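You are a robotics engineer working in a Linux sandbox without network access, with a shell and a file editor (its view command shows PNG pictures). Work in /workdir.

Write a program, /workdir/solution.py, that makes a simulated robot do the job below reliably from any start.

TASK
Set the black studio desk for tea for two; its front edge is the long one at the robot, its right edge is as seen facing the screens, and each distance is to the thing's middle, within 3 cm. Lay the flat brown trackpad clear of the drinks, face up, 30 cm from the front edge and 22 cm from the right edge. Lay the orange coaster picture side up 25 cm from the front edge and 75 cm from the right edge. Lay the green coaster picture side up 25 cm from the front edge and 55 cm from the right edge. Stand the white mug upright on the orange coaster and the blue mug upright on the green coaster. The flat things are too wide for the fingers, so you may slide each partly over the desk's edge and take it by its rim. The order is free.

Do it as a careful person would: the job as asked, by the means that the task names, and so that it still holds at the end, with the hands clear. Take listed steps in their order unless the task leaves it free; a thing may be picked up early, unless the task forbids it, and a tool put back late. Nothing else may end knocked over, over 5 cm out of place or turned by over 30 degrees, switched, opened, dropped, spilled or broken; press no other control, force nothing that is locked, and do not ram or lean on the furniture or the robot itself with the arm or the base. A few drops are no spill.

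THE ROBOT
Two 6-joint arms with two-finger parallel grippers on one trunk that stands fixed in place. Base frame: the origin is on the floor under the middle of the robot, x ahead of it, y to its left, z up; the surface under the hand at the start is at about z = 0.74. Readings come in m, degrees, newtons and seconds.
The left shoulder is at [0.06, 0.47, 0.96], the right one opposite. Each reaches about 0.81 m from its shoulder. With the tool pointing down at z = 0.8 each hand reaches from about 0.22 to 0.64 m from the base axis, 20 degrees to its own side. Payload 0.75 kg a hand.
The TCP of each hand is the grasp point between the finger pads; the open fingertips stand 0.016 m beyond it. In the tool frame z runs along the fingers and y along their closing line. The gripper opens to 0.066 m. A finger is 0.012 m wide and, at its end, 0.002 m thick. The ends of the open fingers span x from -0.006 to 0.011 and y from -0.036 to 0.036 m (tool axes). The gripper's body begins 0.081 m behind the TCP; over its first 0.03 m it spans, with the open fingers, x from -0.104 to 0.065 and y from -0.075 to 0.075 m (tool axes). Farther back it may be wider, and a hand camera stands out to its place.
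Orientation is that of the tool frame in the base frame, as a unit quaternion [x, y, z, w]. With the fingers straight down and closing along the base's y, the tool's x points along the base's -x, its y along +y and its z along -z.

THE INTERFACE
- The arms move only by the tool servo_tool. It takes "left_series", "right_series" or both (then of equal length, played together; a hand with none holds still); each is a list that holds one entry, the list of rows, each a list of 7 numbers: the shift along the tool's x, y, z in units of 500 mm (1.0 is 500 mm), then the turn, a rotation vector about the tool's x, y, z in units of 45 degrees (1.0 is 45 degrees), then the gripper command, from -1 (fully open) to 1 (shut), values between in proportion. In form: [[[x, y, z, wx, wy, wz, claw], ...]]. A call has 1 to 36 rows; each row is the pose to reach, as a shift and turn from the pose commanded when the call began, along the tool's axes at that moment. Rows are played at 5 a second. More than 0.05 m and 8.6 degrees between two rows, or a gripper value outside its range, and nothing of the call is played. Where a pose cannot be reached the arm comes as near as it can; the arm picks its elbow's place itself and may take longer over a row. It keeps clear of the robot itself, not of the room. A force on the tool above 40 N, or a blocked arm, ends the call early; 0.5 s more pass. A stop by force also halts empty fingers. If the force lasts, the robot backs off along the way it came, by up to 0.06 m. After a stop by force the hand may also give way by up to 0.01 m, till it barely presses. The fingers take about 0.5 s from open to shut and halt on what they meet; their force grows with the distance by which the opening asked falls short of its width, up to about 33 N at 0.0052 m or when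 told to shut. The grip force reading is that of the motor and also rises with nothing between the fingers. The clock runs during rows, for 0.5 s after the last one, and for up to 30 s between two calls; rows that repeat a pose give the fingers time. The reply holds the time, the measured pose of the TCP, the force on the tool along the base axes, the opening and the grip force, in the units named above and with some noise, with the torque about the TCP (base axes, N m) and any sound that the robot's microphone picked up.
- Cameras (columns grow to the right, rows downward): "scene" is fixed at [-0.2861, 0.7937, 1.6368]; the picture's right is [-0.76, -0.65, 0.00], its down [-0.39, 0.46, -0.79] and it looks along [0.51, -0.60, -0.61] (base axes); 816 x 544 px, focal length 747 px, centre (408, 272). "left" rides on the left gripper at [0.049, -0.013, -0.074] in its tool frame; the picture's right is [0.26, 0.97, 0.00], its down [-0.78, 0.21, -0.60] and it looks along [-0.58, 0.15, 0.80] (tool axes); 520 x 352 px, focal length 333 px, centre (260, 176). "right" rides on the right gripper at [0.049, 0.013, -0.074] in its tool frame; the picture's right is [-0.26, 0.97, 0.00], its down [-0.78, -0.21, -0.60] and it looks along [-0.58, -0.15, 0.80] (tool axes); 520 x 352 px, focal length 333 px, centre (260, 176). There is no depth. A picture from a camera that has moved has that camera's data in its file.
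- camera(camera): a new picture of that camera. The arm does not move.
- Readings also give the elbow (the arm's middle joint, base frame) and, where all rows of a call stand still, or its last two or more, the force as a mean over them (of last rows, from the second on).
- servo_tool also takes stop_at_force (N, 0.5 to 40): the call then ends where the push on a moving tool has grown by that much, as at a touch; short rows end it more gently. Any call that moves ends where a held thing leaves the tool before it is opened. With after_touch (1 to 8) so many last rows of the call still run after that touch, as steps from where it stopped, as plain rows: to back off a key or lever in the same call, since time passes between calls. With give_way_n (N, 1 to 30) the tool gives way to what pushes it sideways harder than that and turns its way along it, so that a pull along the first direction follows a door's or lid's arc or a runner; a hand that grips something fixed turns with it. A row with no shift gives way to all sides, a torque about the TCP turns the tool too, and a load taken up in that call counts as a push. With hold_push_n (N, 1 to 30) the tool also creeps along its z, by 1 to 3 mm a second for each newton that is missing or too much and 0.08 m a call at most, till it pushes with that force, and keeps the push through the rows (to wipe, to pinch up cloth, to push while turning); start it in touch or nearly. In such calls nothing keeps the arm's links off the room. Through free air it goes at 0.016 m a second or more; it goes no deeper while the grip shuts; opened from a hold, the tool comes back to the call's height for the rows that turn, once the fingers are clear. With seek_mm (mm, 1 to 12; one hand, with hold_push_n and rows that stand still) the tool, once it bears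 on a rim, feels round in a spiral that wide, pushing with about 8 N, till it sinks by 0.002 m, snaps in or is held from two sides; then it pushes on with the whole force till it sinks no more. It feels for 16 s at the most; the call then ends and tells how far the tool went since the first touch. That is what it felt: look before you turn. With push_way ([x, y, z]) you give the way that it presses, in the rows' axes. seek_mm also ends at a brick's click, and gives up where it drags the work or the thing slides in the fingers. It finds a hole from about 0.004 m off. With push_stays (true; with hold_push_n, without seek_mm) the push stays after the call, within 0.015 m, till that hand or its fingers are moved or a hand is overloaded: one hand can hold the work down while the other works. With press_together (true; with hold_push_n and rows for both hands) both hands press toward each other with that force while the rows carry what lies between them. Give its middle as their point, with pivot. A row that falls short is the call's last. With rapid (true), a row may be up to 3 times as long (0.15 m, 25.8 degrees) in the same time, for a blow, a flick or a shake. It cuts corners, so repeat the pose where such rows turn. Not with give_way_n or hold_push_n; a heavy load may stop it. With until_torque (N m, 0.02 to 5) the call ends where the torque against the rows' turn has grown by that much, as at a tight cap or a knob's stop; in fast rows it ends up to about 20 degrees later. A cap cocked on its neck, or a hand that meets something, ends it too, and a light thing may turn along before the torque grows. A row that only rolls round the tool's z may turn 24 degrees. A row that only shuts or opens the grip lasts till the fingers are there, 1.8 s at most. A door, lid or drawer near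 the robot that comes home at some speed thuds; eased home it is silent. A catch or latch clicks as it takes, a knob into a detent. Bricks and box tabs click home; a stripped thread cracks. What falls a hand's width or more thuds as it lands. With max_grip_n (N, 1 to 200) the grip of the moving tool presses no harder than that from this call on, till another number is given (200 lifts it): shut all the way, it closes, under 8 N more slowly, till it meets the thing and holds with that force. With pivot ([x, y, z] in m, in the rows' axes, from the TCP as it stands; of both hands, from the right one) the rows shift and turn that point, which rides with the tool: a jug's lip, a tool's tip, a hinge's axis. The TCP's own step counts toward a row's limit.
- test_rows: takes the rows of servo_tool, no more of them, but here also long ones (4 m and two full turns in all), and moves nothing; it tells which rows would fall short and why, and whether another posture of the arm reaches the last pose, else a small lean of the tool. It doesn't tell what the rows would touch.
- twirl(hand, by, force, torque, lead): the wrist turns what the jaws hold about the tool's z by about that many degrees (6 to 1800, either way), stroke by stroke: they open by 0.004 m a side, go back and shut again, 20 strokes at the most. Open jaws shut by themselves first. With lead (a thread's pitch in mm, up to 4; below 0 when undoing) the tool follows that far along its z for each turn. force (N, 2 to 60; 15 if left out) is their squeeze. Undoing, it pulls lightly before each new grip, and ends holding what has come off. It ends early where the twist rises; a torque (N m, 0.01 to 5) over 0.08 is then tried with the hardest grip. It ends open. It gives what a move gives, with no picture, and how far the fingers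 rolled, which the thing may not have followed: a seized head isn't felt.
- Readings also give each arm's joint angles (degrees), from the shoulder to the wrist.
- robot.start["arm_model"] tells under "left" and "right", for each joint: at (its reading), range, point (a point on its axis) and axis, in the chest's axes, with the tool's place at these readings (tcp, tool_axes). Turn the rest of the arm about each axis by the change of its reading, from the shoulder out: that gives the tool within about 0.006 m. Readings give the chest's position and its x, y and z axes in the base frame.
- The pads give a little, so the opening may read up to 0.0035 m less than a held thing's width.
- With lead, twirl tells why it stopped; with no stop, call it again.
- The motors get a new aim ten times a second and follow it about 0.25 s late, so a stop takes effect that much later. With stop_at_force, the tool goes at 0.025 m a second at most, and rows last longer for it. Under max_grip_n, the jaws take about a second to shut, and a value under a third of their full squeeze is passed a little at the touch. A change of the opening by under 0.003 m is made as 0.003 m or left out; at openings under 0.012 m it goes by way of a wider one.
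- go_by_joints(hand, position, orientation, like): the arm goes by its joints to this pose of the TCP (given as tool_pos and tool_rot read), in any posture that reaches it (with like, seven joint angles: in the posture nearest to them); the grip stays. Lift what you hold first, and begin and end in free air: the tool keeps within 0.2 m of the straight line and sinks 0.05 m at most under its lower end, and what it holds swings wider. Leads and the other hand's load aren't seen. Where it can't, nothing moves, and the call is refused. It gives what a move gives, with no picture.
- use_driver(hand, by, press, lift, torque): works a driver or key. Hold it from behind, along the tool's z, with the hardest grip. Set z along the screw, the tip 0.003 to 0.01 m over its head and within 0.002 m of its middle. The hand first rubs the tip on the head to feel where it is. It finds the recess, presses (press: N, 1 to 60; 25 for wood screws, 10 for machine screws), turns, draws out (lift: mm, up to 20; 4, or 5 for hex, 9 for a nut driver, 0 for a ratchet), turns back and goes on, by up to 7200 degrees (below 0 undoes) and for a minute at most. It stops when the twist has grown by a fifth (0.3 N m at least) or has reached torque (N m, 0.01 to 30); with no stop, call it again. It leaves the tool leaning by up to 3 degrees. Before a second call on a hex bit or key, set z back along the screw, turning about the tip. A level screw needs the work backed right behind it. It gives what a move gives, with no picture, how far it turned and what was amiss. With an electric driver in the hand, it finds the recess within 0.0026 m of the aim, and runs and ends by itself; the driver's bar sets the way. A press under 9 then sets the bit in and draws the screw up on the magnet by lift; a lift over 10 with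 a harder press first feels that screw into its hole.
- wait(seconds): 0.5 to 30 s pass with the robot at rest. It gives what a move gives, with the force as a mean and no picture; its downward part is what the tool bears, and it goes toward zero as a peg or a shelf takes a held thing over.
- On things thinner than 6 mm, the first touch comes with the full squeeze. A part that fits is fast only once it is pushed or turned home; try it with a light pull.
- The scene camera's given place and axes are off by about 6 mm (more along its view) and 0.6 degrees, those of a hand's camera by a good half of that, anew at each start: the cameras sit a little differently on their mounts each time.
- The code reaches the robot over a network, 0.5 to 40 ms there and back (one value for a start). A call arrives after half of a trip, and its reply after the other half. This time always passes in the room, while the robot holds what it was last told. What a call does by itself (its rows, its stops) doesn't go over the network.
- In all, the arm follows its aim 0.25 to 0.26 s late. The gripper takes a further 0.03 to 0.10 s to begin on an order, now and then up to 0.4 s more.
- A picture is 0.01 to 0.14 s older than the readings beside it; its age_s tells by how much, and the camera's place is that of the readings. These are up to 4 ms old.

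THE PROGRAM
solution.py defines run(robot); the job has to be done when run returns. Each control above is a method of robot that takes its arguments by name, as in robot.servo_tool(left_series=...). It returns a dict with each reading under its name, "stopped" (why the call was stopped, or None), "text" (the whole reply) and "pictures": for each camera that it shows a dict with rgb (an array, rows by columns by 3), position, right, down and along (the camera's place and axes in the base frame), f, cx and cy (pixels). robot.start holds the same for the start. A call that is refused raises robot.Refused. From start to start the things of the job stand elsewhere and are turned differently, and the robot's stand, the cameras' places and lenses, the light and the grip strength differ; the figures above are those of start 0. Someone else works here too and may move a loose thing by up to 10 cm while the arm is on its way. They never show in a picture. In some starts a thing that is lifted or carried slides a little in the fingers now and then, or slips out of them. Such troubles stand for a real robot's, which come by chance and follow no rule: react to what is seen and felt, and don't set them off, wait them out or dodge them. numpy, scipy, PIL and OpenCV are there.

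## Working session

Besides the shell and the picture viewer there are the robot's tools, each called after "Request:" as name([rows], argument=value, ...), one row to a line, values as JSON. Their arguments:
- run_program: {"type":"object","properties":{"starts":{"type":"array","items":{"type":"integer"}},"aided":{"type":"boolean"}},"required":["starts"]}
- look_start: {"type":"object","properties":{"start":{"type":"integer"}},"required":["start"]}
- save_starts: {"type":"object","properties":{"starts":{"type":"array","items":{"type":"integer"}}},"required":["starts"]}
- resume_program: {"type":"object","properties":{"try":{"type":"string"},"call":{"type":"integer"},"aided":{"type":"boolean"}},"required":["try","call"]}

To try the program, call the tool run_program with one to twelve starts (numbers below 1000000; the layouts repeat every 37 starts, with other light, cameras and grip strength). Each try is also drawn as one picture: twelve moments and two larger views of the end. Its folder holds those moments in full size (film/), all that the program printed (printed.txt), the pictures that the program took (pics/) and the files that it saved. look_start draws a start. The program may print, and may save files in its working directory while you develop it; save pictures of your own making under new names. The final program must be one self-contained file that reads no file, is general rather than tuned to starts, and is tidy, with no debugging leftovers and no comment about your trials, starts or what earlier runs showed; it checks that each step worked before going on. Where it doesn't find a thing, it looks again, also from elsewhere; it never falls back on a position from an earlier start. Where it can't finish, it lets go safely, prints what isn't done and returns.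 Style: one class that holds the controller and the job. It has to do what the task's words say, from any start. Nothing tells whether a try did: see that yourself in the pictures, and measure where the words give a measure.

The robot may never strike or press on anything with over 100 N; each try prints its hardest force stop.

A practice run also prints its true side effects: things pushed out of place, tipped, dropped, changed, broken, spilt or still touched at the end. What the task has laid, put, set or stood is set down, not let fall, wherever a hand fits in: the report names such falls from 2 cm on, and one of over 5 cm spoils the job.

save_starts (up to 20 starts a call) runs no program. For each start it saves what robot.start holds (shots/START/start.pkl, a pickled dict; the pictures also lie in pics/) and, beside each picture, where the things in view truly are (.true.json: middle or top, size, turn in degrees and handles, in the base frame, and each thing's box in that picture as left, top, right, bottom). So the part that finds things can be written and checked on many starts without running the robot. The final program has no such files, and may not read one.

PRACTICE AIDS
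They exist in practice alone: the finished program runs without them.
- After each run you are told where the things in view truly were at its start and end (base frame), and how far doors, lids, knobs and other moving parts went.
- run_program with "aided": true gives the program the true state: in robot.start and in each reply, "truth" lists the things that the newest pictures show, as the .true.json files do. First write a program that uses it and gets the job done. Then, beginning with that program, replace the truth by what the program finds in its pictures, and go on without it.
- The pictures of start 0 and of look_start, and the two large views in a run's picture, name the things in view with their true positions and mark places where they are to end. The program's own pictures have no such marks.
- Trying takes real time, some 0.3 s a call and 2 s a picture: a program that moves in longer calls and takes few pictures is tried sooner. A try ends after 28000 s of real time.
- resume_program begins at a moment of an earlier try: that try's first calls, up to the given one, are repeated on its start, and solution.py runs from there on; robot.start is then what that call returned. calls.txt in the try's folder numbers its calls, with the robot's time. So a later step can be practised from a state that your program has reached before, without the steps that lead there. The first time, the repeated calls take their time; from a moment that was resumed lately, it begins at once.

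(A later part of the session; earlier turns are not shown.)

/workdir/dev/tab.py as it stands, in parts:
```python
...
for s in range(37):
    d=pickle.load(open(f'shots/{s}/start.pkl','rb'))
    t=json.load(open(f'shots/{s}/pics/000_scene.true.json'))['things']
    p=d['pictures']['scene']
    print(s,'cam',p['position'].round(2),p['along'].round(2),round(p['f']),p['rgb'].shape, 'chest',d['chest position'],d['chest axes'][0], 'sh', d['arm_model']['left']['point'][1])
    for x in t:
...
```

View /workdir/dev/sheet0.png

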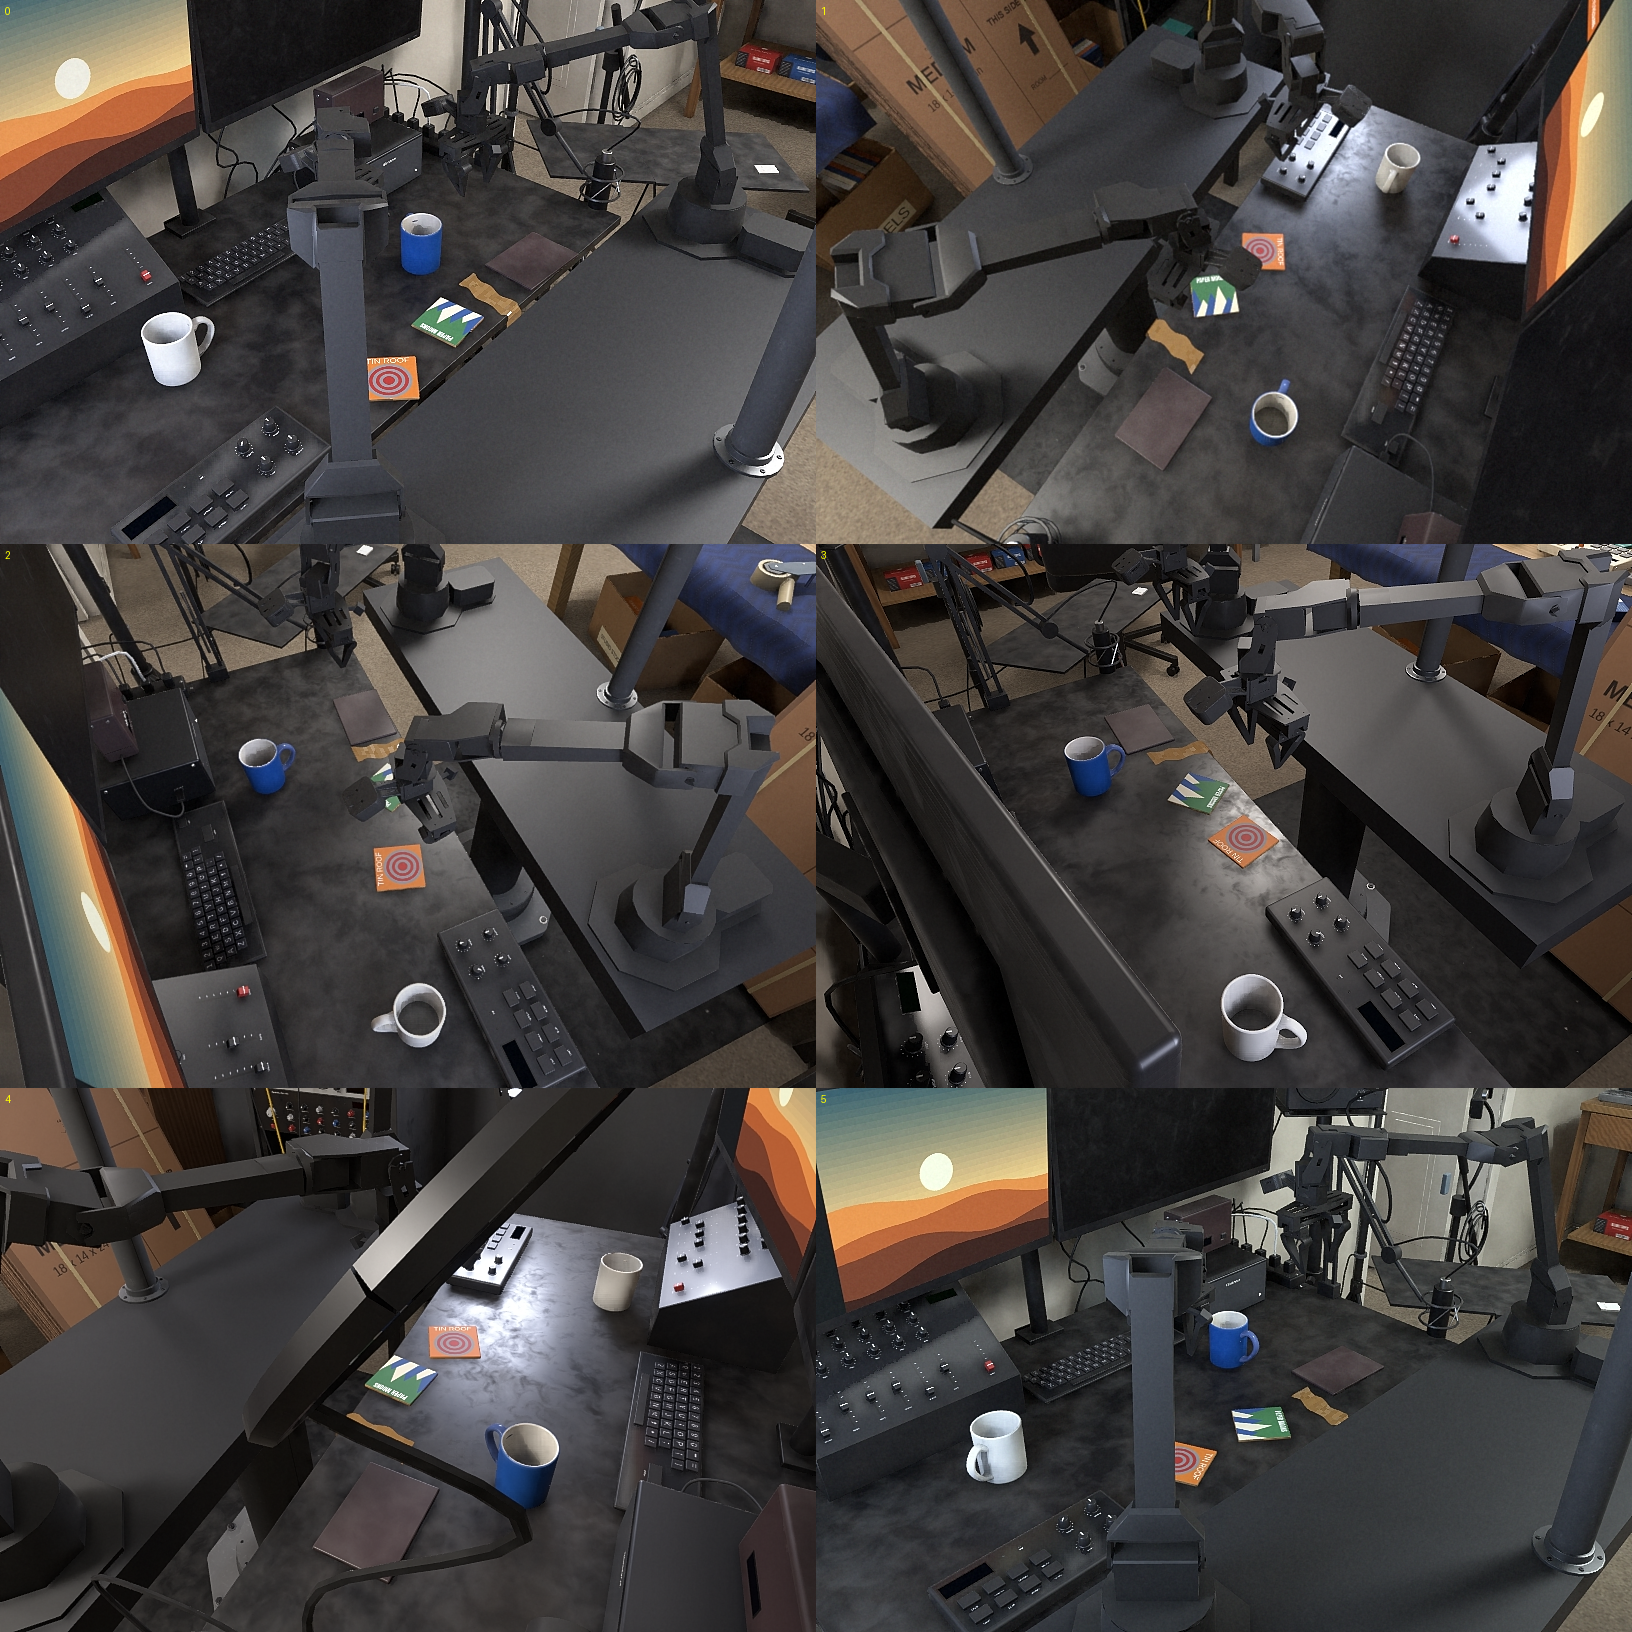

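View /workdir/dev/sheet1.png

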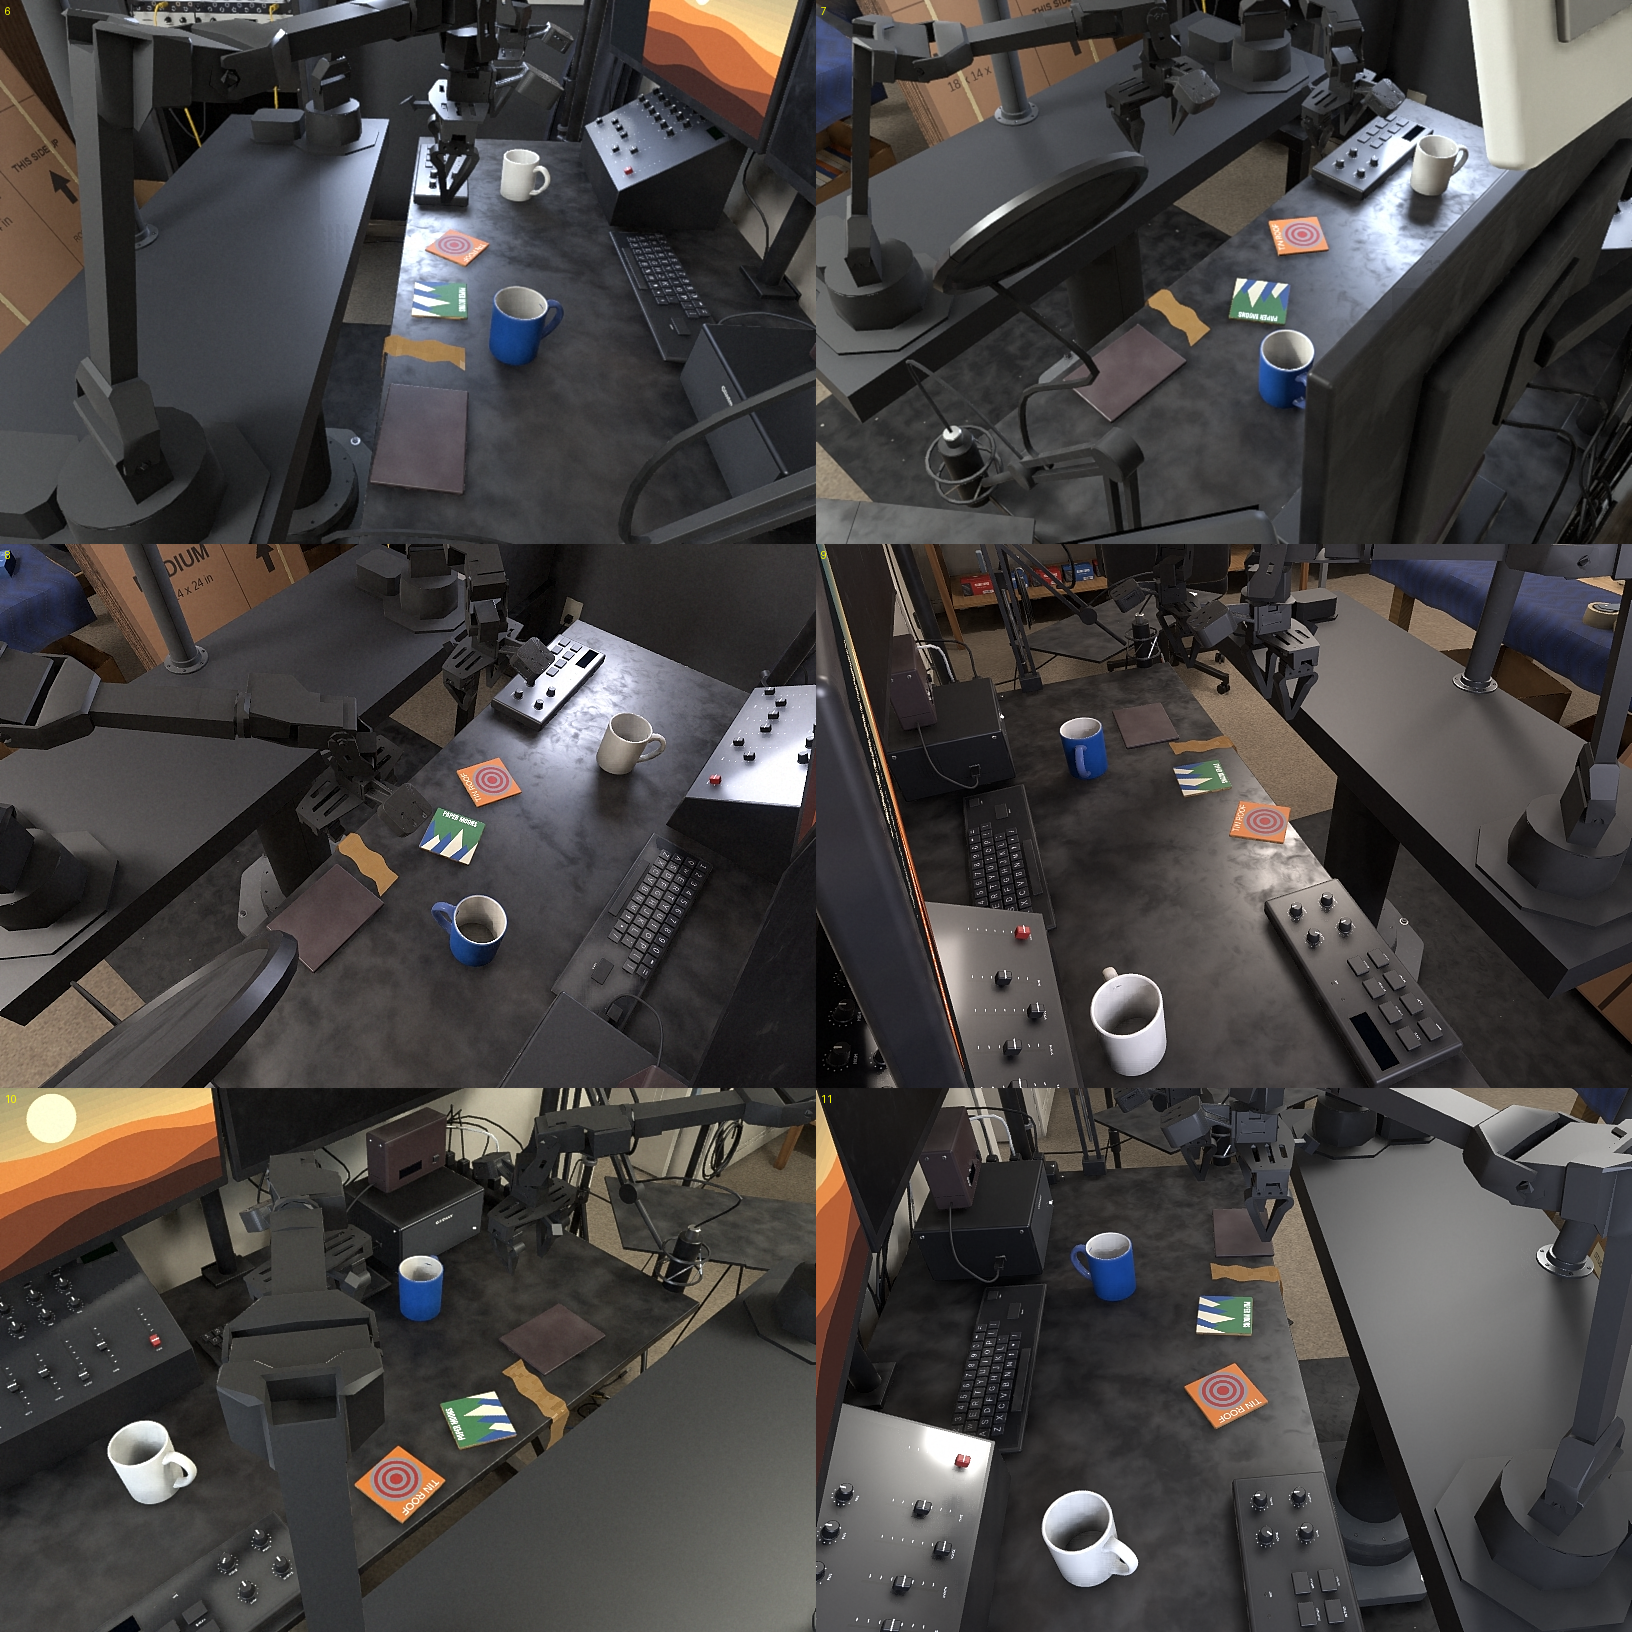

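View /workdir/dev/sheet2.png

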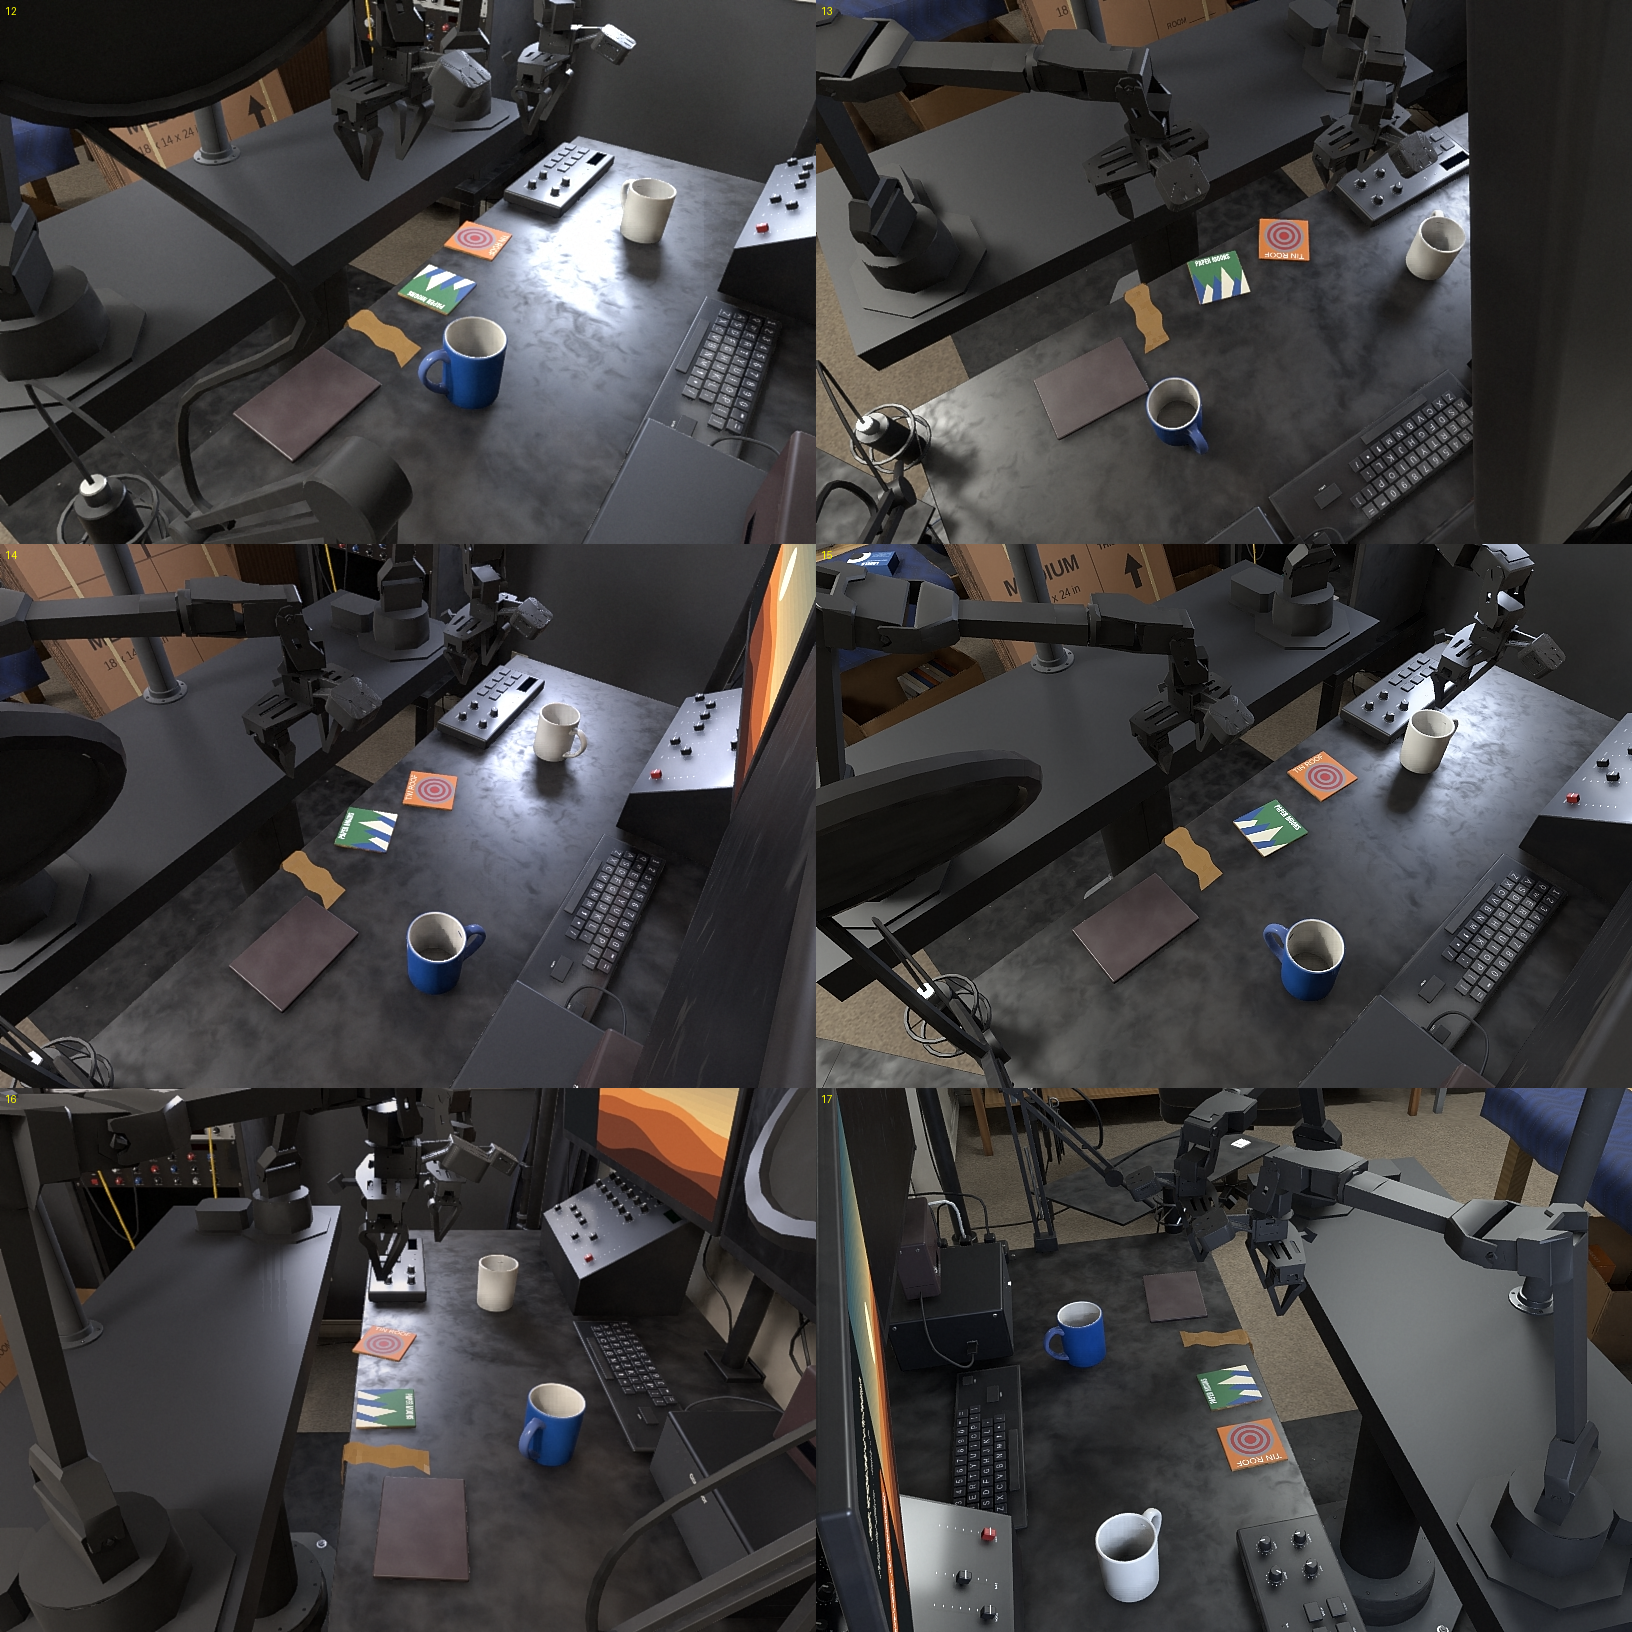

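View /workdir/dev/sheet3.png

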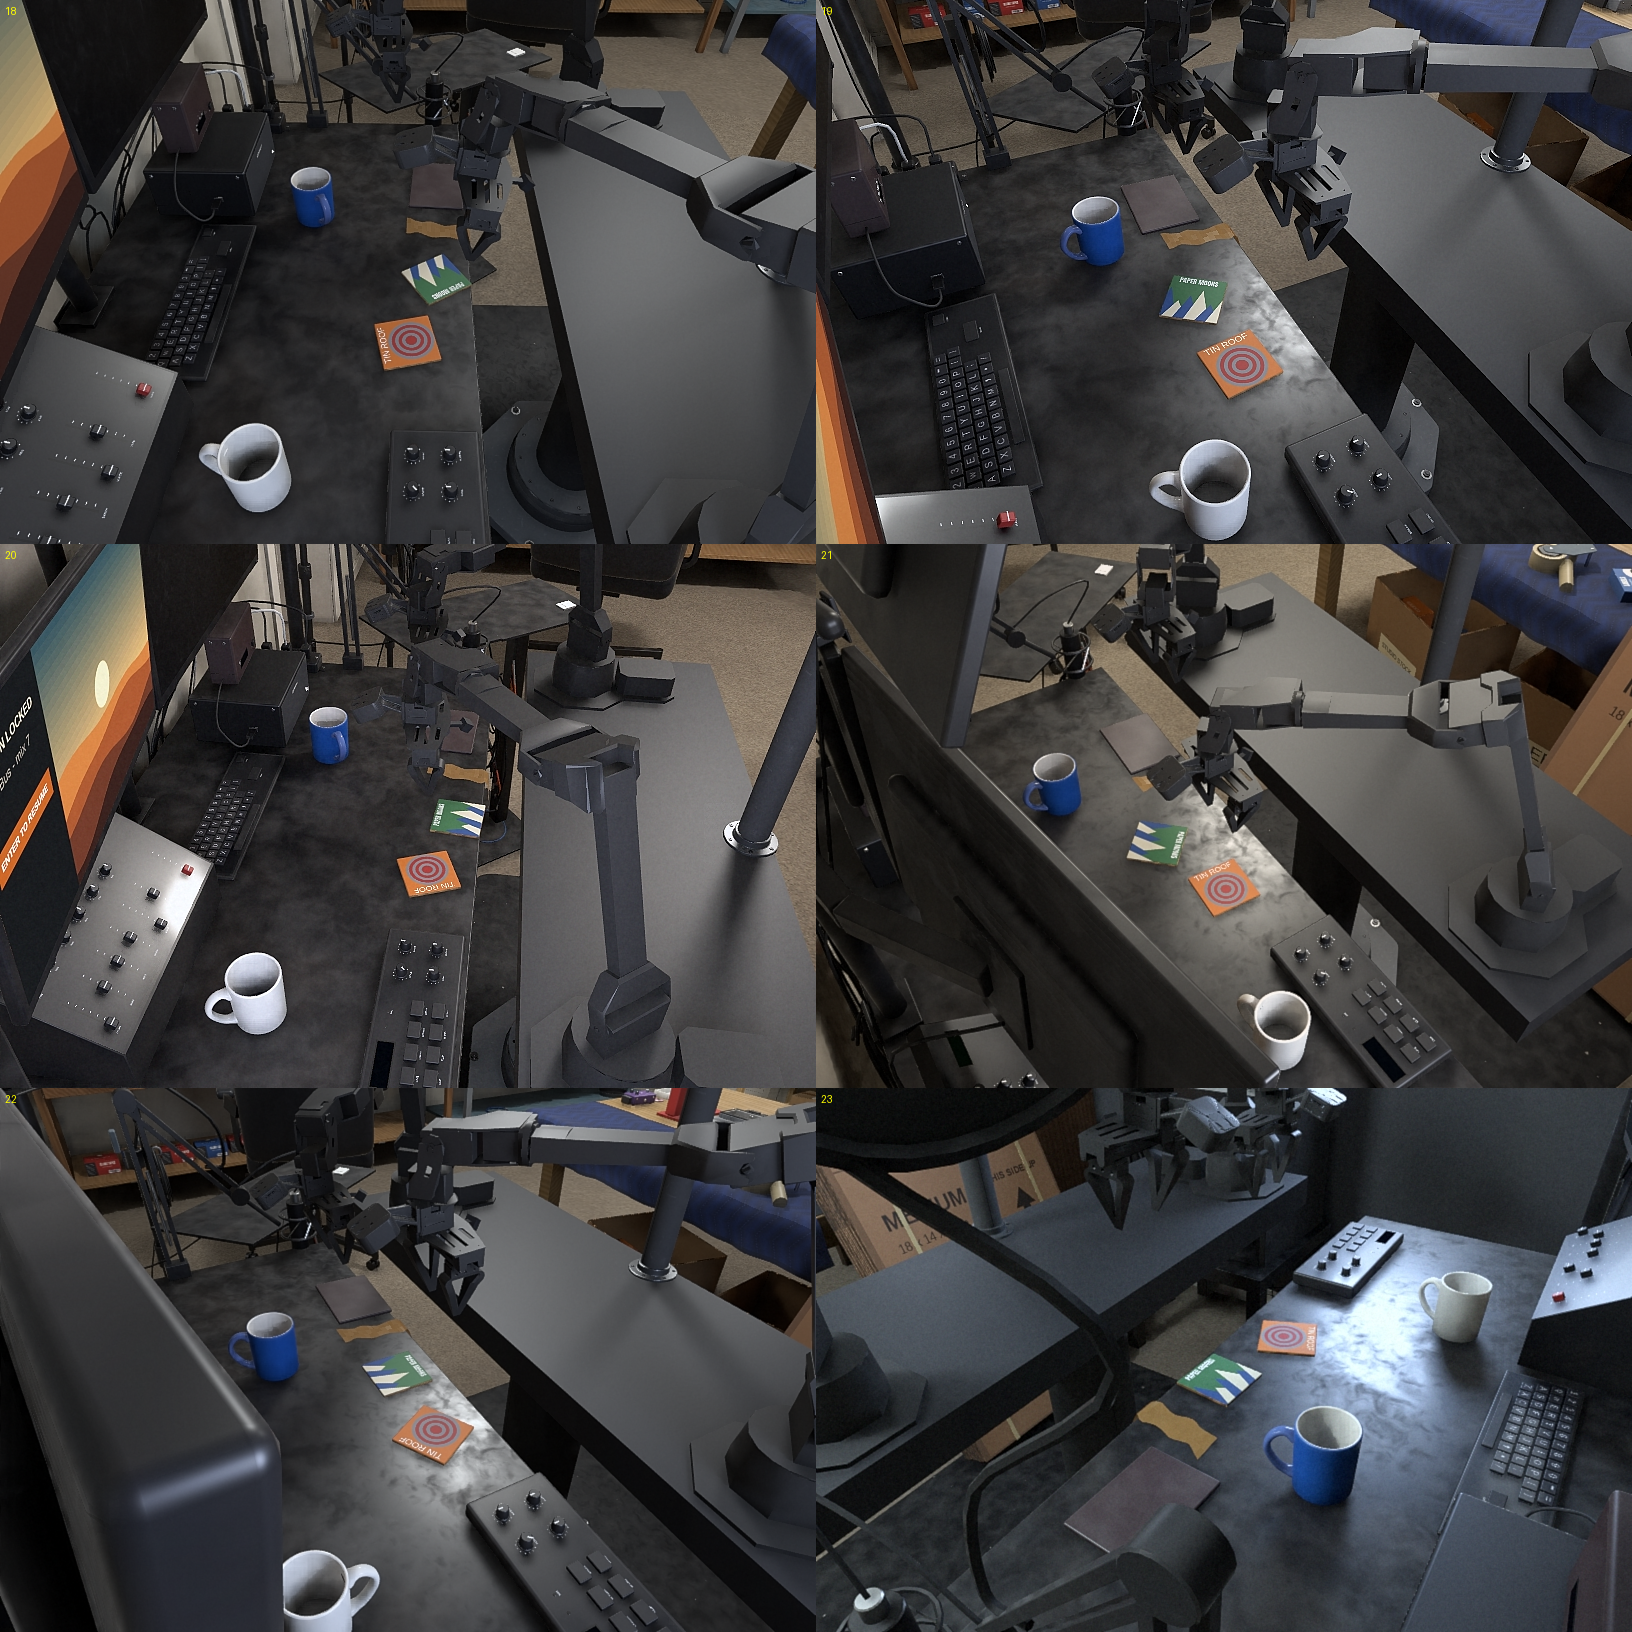

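View /workdir/dev/sheet5.png

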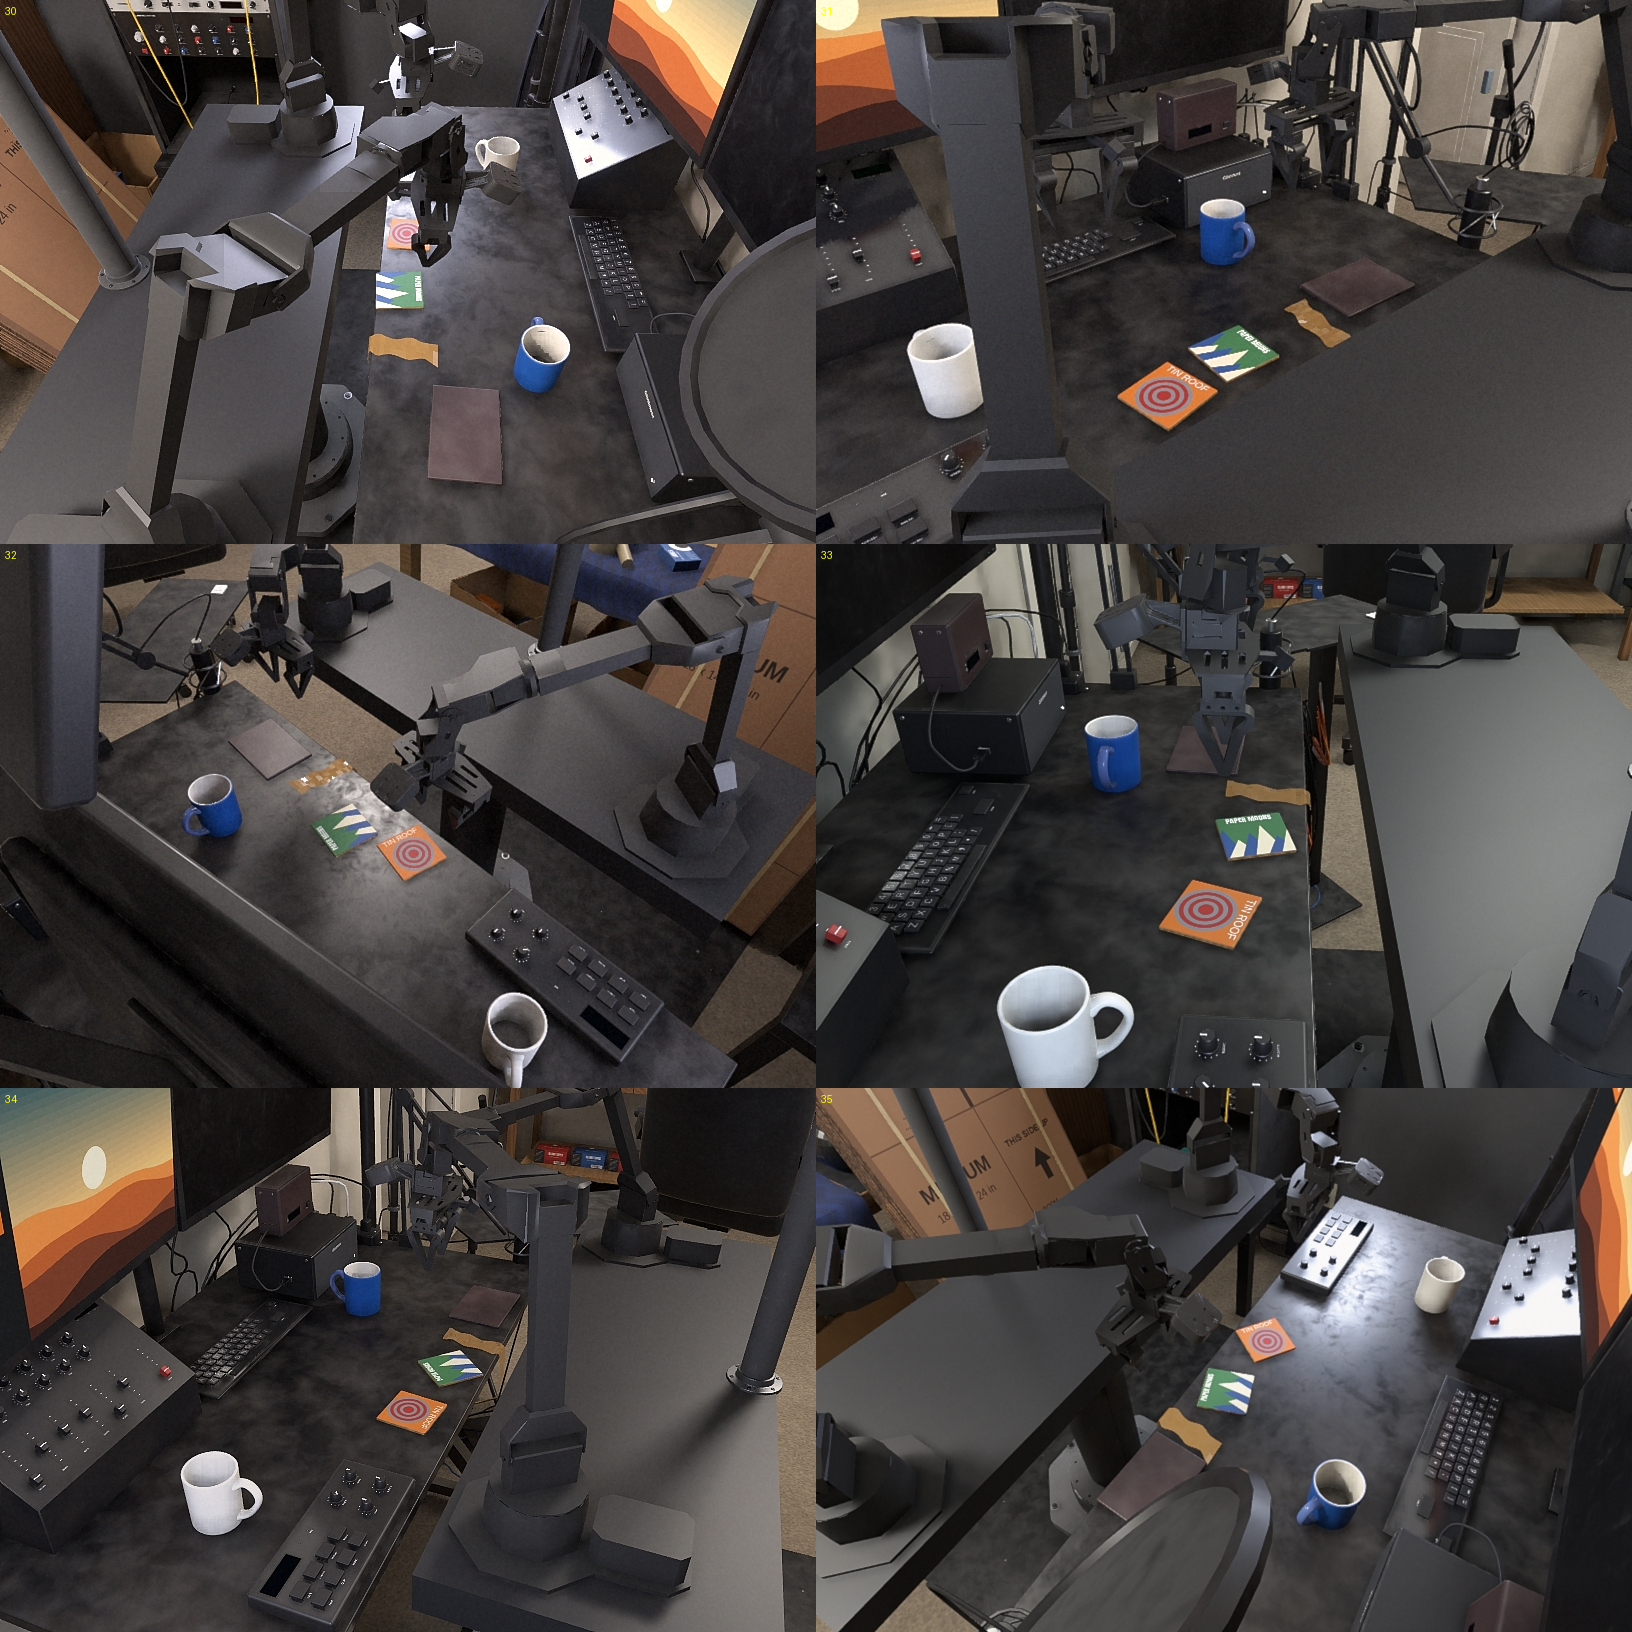

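```bash
cd /workdir; cat > dev/base.py <<'E'
import numpy as np, pickle, time, os
from scipy.spatial.transform import Rotation as Rot
DOWN=np.diag([-1.,1.,-1.])
def ori(yaw=0,pitch=0,roll=0):
    # yaw about base z; pitch>0: fingers point forward (camera looks further ahead)
    return Rot.from_euler('z',yaw,degrees=True).as_matrix()@Rot.from_euler('y',-pitch,degrees=True).as_matrix()@Rot.from_euler('x',roll,degrees=True).as_matrix()@DOWN
class B:
    def __init__(s,robot):
        s.r=robot; s.last=robot.start; s.log=[]
        s.cmd={h:s.pose(h) for h in('left','right')}
        s.g={'left':-1.,'right':-1.}
    def pose(s,h):
        return np.array(s.last[h+'_tool_pos']),Rot.from_quat(s.last[h+'_tool_rot']).as_matrix()
    def rows(s,h,path):
        p0,R0=s.cmd[h]
        return [[*map(float,R0.T@(p-p0)/0.5),*map(float,Rot.from_matrix(R0.T@R).as_rotvec()/np.radians(45)),float(g)] for p,R,g in path]
    def move(s,h,p,R=None,g=None,step=0.03,ang=7,hold=0,**kw):
        p0,R0=s.cmd[h]; p=np.array(p,float); R=R0 if R is None else R; g=s.g[h] if g is None else g
        w=Rot.from_matrix(R0.T@R).as_rotvec()
        n=max(1,int(np.ceil(max(np.linalg.norm(p-p0)/step,np.degrees(np.linalg.norm(w))/ang))))
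        path=[(p0+(p-p0)*t,R0@Rot.from_rotvec(w*t).as_matrix(),g) for t in np.arange(1,n+1)/n]
        path+=[path[-1]]*hold
        for i in range(0,len(path),36):
            part=path[i:i+36]
            s.last=s.r.servo_tool(**{h+'_series':[s.rows(h,part)]},**kw)
            s.cmd[h]=part[-1][:2]; s.g[h]=g
            if s.last['stopped']:
                s.cmd[h]=(s.pose(h)[0],s.cmd[h][1]); break
        s.say(h)
        return s.last
    def say(s,h,tag=''):
        p,R=s.pose(h); c,Rc=s.cmd[h]; L=s.last
        print(tag,h,'t',L['clock'],'cmd',c.round(4),'err',((p-c)*1000).round(1),np.degrees(Rot.from_matrix(R@Rc.T).as_rotvec()).round(1),'F',L[h+'_wrist_force'],'w',L[h+'_grip_width'],L[h+'_finger_force'],'q',L[h+'_joint angles'],L['stopped'],list(L.get('pictures',{})))
    def shot(s,cam,tag=''):
        r=s.r.camera(camera=cam)
        s.log.append((tag,cam,{**{k:v for k,v in s.last.items() if k!='pictures'},**r}))
        return r
    def save(s):
        pickle.dump(s.log,open('log.pkl','wb'))
E
cat > dev/e1.py <<'E'
def run(robot):
    b=B(robot); print(os.getcwd(), os.listdir('.'), os.path.exists('/workdir/dev'))
    print([m for m in dir(robot) if not m.startswith('_')])
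    r=b.move('right',[0.33,-0.2,1.05],ori(0),hold=2); print(r['text']); print(r.keys())
    r=b.shot('right','a'); print(r['text']); print(r.keys())
    b.move('right',[0.33,-0.2,1.05],ori(0,-25),g=1,hold=2); b.shot('right','b')
    b.move('right',[0.35,-0.2,1.05],ori(-90,0),g=1,hold=2); b.shot('right','c')
    b.move('right',[0.35,-0.3,1.0],ori(-90,0),g=1,hold=2); b.shot('right','d');b.shot('scene','d')
    b.move('right',[0.35,-0.3,1.0],ori(-90,-15),g=-1,hold=2); b.shot('right','e')
    b.move('left',[0.33,0.15,1.05],ori(0,-20),g=1,hold=2); b.shot('left','f')
    b.move('left',[0.40,0.35,1.05],ori(0,-10),g=1,hold=2); b.shot('left','g')
    b.move('left',[0.35,0.25,1.05],ori(-90,0),g=1,hold=2); b.shot('left','h')
    r=robot.go_by_joints(hand='left',position=[0.35,0.25,1.0],orientation=[0,1,0,0]); print(r['text'])
    r=robot.test_rows(left_series=[[[-0.8,0,0.4,0,0,0,1]]]); print(r['text'],r.keys())
    b.save()
E
cat dev/base.py dev/e1.py > solution.py
cat > dev/mosaic.py <<'E'
import pickle, json, numpy as np, cv2
from PIL import Image
def rect(p,x0,x1,y0,y1,res,z=0.74):
    X,Y=np.meshgrid(np.arange(x1,x0,-res),np.arange(y1,y0,-res),indexing='ij')
    P=np.stack([X,Y,np.full_like(X,z)],-1)-p['position']
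    d=P@p['along']; u=p['cx']+p['f']*(P@p['right'])/d; v=p['cy']+p['f']*(P@p['down'])/d
    return cv2.remap(p['rgb'],(u-.5).astype('f4'),(v-.5).astype('f4'),cv2.INTER_LINEAR),(u>0)&(u<p['rgb'].shape[1])&(v>0)&(v<p['rgb'].shape[0])
if __name__=='__main__':
    st=[]
    for s in range(37):
        d=pickle.load(open(f'shots/{s}/start.pkl','rb'))
        t=[x for x in json.load(open(f'shots/{s}/pics/000_scene.true.json'))['things'] if 'desk' in x['name']][0]['top']
        ox,oy=t[0]-0.355,t[1]-0.64
        im,ok=rect(d['pictures']['scene'],ox-0.1,ox+0.75,oy-0.15,oy+1.35,0.0015)
        im=im[:566,:1000].astype('f4'); im[~ok[:566,:1000]]=np.nan; st.append(im)
    m=np.nan_to_num(np.nanmedian(np.array(st),0)); m=(255*(m/255)**0.6).astype('u1').copy()
    for k in np.arange(0,1.31,0.1): cv2.putText(m,f'{k:.1f}',(int((1.35-k)/0.0015)-10,560),0,0.4,(255,255,0)); cv2.line(m,(int((1.35-k)/0.0015),540),(int((1.35-k)/0.0015),550),(255,255,0))
    for k in np.arange(0,0.71,0.1): cv2.putText(m,f'- {k:.1f}',(0,int((0.75-k)/0.0015)+4),0,0.4,(255,255,0))
    Image.fromarray(m).save('dev/mosaic.png')
E
python3 dev/mosaic.py 2>/dev/null
```

```text
(no output)
```

Request:
run_program(starts=[0], aided=true)

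```text
start 0: the program ran to its end; ended at 21 s after 19 calls; force stops 0; side effects: none; picture: runs/004_start0/film.png
truly, at the start (base frame, m): trackpad middle [0.307, -0.281, 0.744], turned -93.0 degrees; studio desk top top [0.605, 0.09, 0.74], turned -90.0 degrees; printed coaster middle [0.306, 0.148, 0.743], turned -136.0 degrees; printed coaster middle [0.32, -0.027, 0.743], turned 5.0 degrees; mug middle [0.583, 0.345, 0.787], turned -98.0 degrees; mug middle [0.485, -0.138, 0.787], turned -29.0 degrees; stream music knob middle [0.352, 0.36, 0.779], turned to 135.0 degrees (shut 0.0, open 270.0); stream alerts knob middle [0.302, 0.36, 0.779], turned to 135.0 degrees (shut 0.0, open 270.0); stream voice knob middle [0.352, 0.41, 0.779], turned to 0.0 degrees (shut 0.0, open 270.0); stream game knob middle [0.302, 0.41, 0.779], turned to 135.0 degrees (shut 0.0, open 270.0); space bar middle [0.69, 0.1, 0.753], slid to -0.0 (shut 0.0, open 0.003); mixer main fader middle [0.71, 0.315, 0.85], slid to -0.0 (shut 0.0, open 0.06); typing key v middle [0.711, 0.132, 0.753], slid to -0.0 (shut 0.0, open 0.002); typing key c middle [0.711, 0.154, 0.753], slid to -0.0 (shut 0.0, open 0.002); typing key b middle [0.711, 0.111, 0.753], slid to -0.0 (shut 0.0, open 0.002); typing key x middle [0.711, 0.175, 0.753], slid to -0.0 (shut 0.0, open 0.002)
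truly, at the end (base frame, m): trackpad middle [0.307, -0.281, 0.744], turned -93.0 degrees; studio desk top top [0.605, 0.09, 0.74], turned -90.0 degrees; printed coaster middle [0.306, 0.148, 0.743], turned -136.0 degrees; printed coaster middle [0.32, -0.027, 0.743], turned 5.0 degrees; mug middle [0.583, 0.345, 0.787], turned -98.0 degrees; mug middle [0.485, -0.138, 0.787], turned -29.0 degrees; stream music knob middle [0.352, 0.36, 0.779], turned to 135.0 degrees (shut 0.0, open 270.0); stream alerts knob middle [0.302, 0.36, 0.779], turned to 135.0 degrees (shut 0.0, open 270.0); stream voice knob middle [0.352, 0.41, 0.779], turned to 0.0 degrees (shut 0.0, open 270.0); stream game knob middle [0.302, 0.41, 0.779], turned to 135.0 degrees (shut 0.0, open 270.0); stream break button middle [0.32, 0.472, 0.773], slid to -0.0 (shut 0.0, open 0.003); stream outro button middle [0.289, 0.472, 0.773], slid to -0.0 (shut 0.0, open 0.003); stream controller middle [0.322, 0.465, 0.755], turned -90.0 degrees; stream screen button middle [0.32, 0.508, 0.773], slid to -0.0 (shut 0.0, open 0.003); stream intro button middle [0.289, 0.508, 0.773], slid to -0.0 (shut 0.0, open 0.003); stream camera button middle [0.32, 0.544, 0.773], slid to -0.0 (shut 0.0, open 0.003)
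truly, parts that move: stream music knob turns from 0 (shut) to 270 (open) degrees: 135 at the start, 135 to 135 on the way, 135 at the end; stream alerts knob turns from 0 (shut) to 270 (open) degrees: 135 at the start, 135 to 135 on the way, 135 at the end; stream voice knob turns from 0 (shut) to 270 (open) degrees: 0 at the start, 0 to 0 on the way, 0 at the end; stream game knob turns from 0 (shut) to 270 (open) degrees: 135 at the start, 135 to 135 on the way, 135 at the end; space bar slides from 0 (shut) to 3 (open) mm: -0 at the start, -0 to -0 on the way, -0 at the end; mixer main fader slides from 0 (shut) to 60 (open) mm: -0 at the start, -0 to -0 on the way, -0 at the end; typing key v slides from 0 (shut) to 2 (open) mm: -0 at the start, -0 to -0 on the way, -0 at the end; typing key c slides from 0 (shut) to 2 (open) mm: -0 at the start, -0 to -0 on the way, -0 at the end
rce', 'left_wrist_torque', 'left_grip_width', 'left_finger_force', 'left_joint angles', 'left_elbow', 'right_tool_pos', 'right_tool_rot', 'right_wrist_force', 'right_mean force', 'right_wrist_torque', 'right_grip_width', 'right_finger_force', 'right_joint angles', 'right_elbow', "right joints allow a turn about the tool's z of", 'chest position', 'chest axes', 'truth', 'pictures'])
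taken
dict_keys(['stopped', 'text', 'taken', 'truth', 'pictures'])
 right t 3.6 cmd [ 0.33 -0.2   1.05] err [-2.  -0.2  2.6] [ 0.1 -0.4  0.1] F [-14.4, -9.5, -7.1] w 0.0 25.3 q [37.5, 16.6, 0.0, 72.7, 15.7, 109.9, 40.3] None []
 right t 7.3 cmd [ 0.35 -0.2   1.05] err [ 1.6  0.7 -6.2] [-0.6  0.9  0.2] F [10.7, 9.5, 2.4] w 0.0 25.6 q [42.8, 8.2, 0.0, 82.8, 0.2, 90.1, 132.7] None []
 right t 9.1 cmd [ 0.35 -0.3   1.  ] err [ 0.3  1.9 -1.3] [-0.1  0.6  0.2] F [12.0, 8.1, 3.1] w 0.0 26.0 q [30.5, -2.5, 0.0, 104.8, 0.2, 78.3, 120.3] None []
 right t 10.8 cmd [ 0.35 -0.3   1.  ] err [ 0.1  0.4 -3. ] [0.1 0.6 0.1] F [12.6, 6.1, 2.6] w 0.066 0.1 q [22.0, -6.5, 0.0, 111.0, 15.1, 71.0, 107.6] None []
 left t 12.5 cmd [0.33 0.15 1.05] err [ -0.5  -1.7 -11.3] [ 1.   0.9 -0.2] F [0.6, -1.0, -5.6] w 0.0 25.0 q [43.7, 22.8, 0.0, 64.9, 14.2, 107.9, 46.1] None []
 left t 15.1 cmd [0.4  0.35 1.05] err [-1.  -3.9 -8.4] [-0.2  1.3  0. ] F [15.0, -5.7, 4.5] w 0.0 24.8 q [18.1, 7.5, 0.0, 84.9, 3.7, 98.3, 18.2] None []
 left t 18.7 cmd [0.35 0.25 1.05] err [ 2.  -1.1 -3.6] [0.3 0.6 0.5] F [11.0, -7.2, 5.0] w 0.0 24.6 q [37.0, 1.8, 0.0, 90.4, 0.2, 88.6, -52.5] None []
clock: 20.6
left_tool_pos: [0.3497, 0.2498, 0.9997]
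left_tool_rot: [0.003, 1.0, 0.002, -0.004]
left_wrist_force: [1.0, -1.7, 6.4]
left_wrist_torque: [0.2, 0.28, -0.07]
left_grip_width: 0.0
left_finger_force: 24.6
left_joint angles: [37.1, 2.2, 0.0, 99.0, 0.1, 79.3, 36.7]
left_elbow: [0.1171, 0.4271, 1.2571]
right_tool_pos: [0.3495, -0.3002, 0.9971]
right_tool_rot: [0.702, 0.7, 0.09, -0.097]
right_wrist_force: [7.7, 3.2, -0.2]
right_wrist_torque: [-0.16, 0.15, 0.04]
right_grip_width: 0.066
right_finger_force: 0.1
right_joint angles: [21.9, -6.8, 0.0, 111.3, 15.2, 70.9, 107.6]
right_elbow: [0.082, -0.4611, 1.2651]
chest position: [0.0002, -0.0, 0.9599]
chest axes: [[1.0, 0.0, 0.0], [0.0, 1.0, 0.0], [0.0, 0.0, 1.0]]
left hand would fall short: row 1 (row 1: the arm is stretched; short by 0.15 m and 0.0 degrees; no clear posture reaches the last pose from here) dict_keys(['stopped', 'text', 'left hand would fall short', 'truth', 'pictures'])
```

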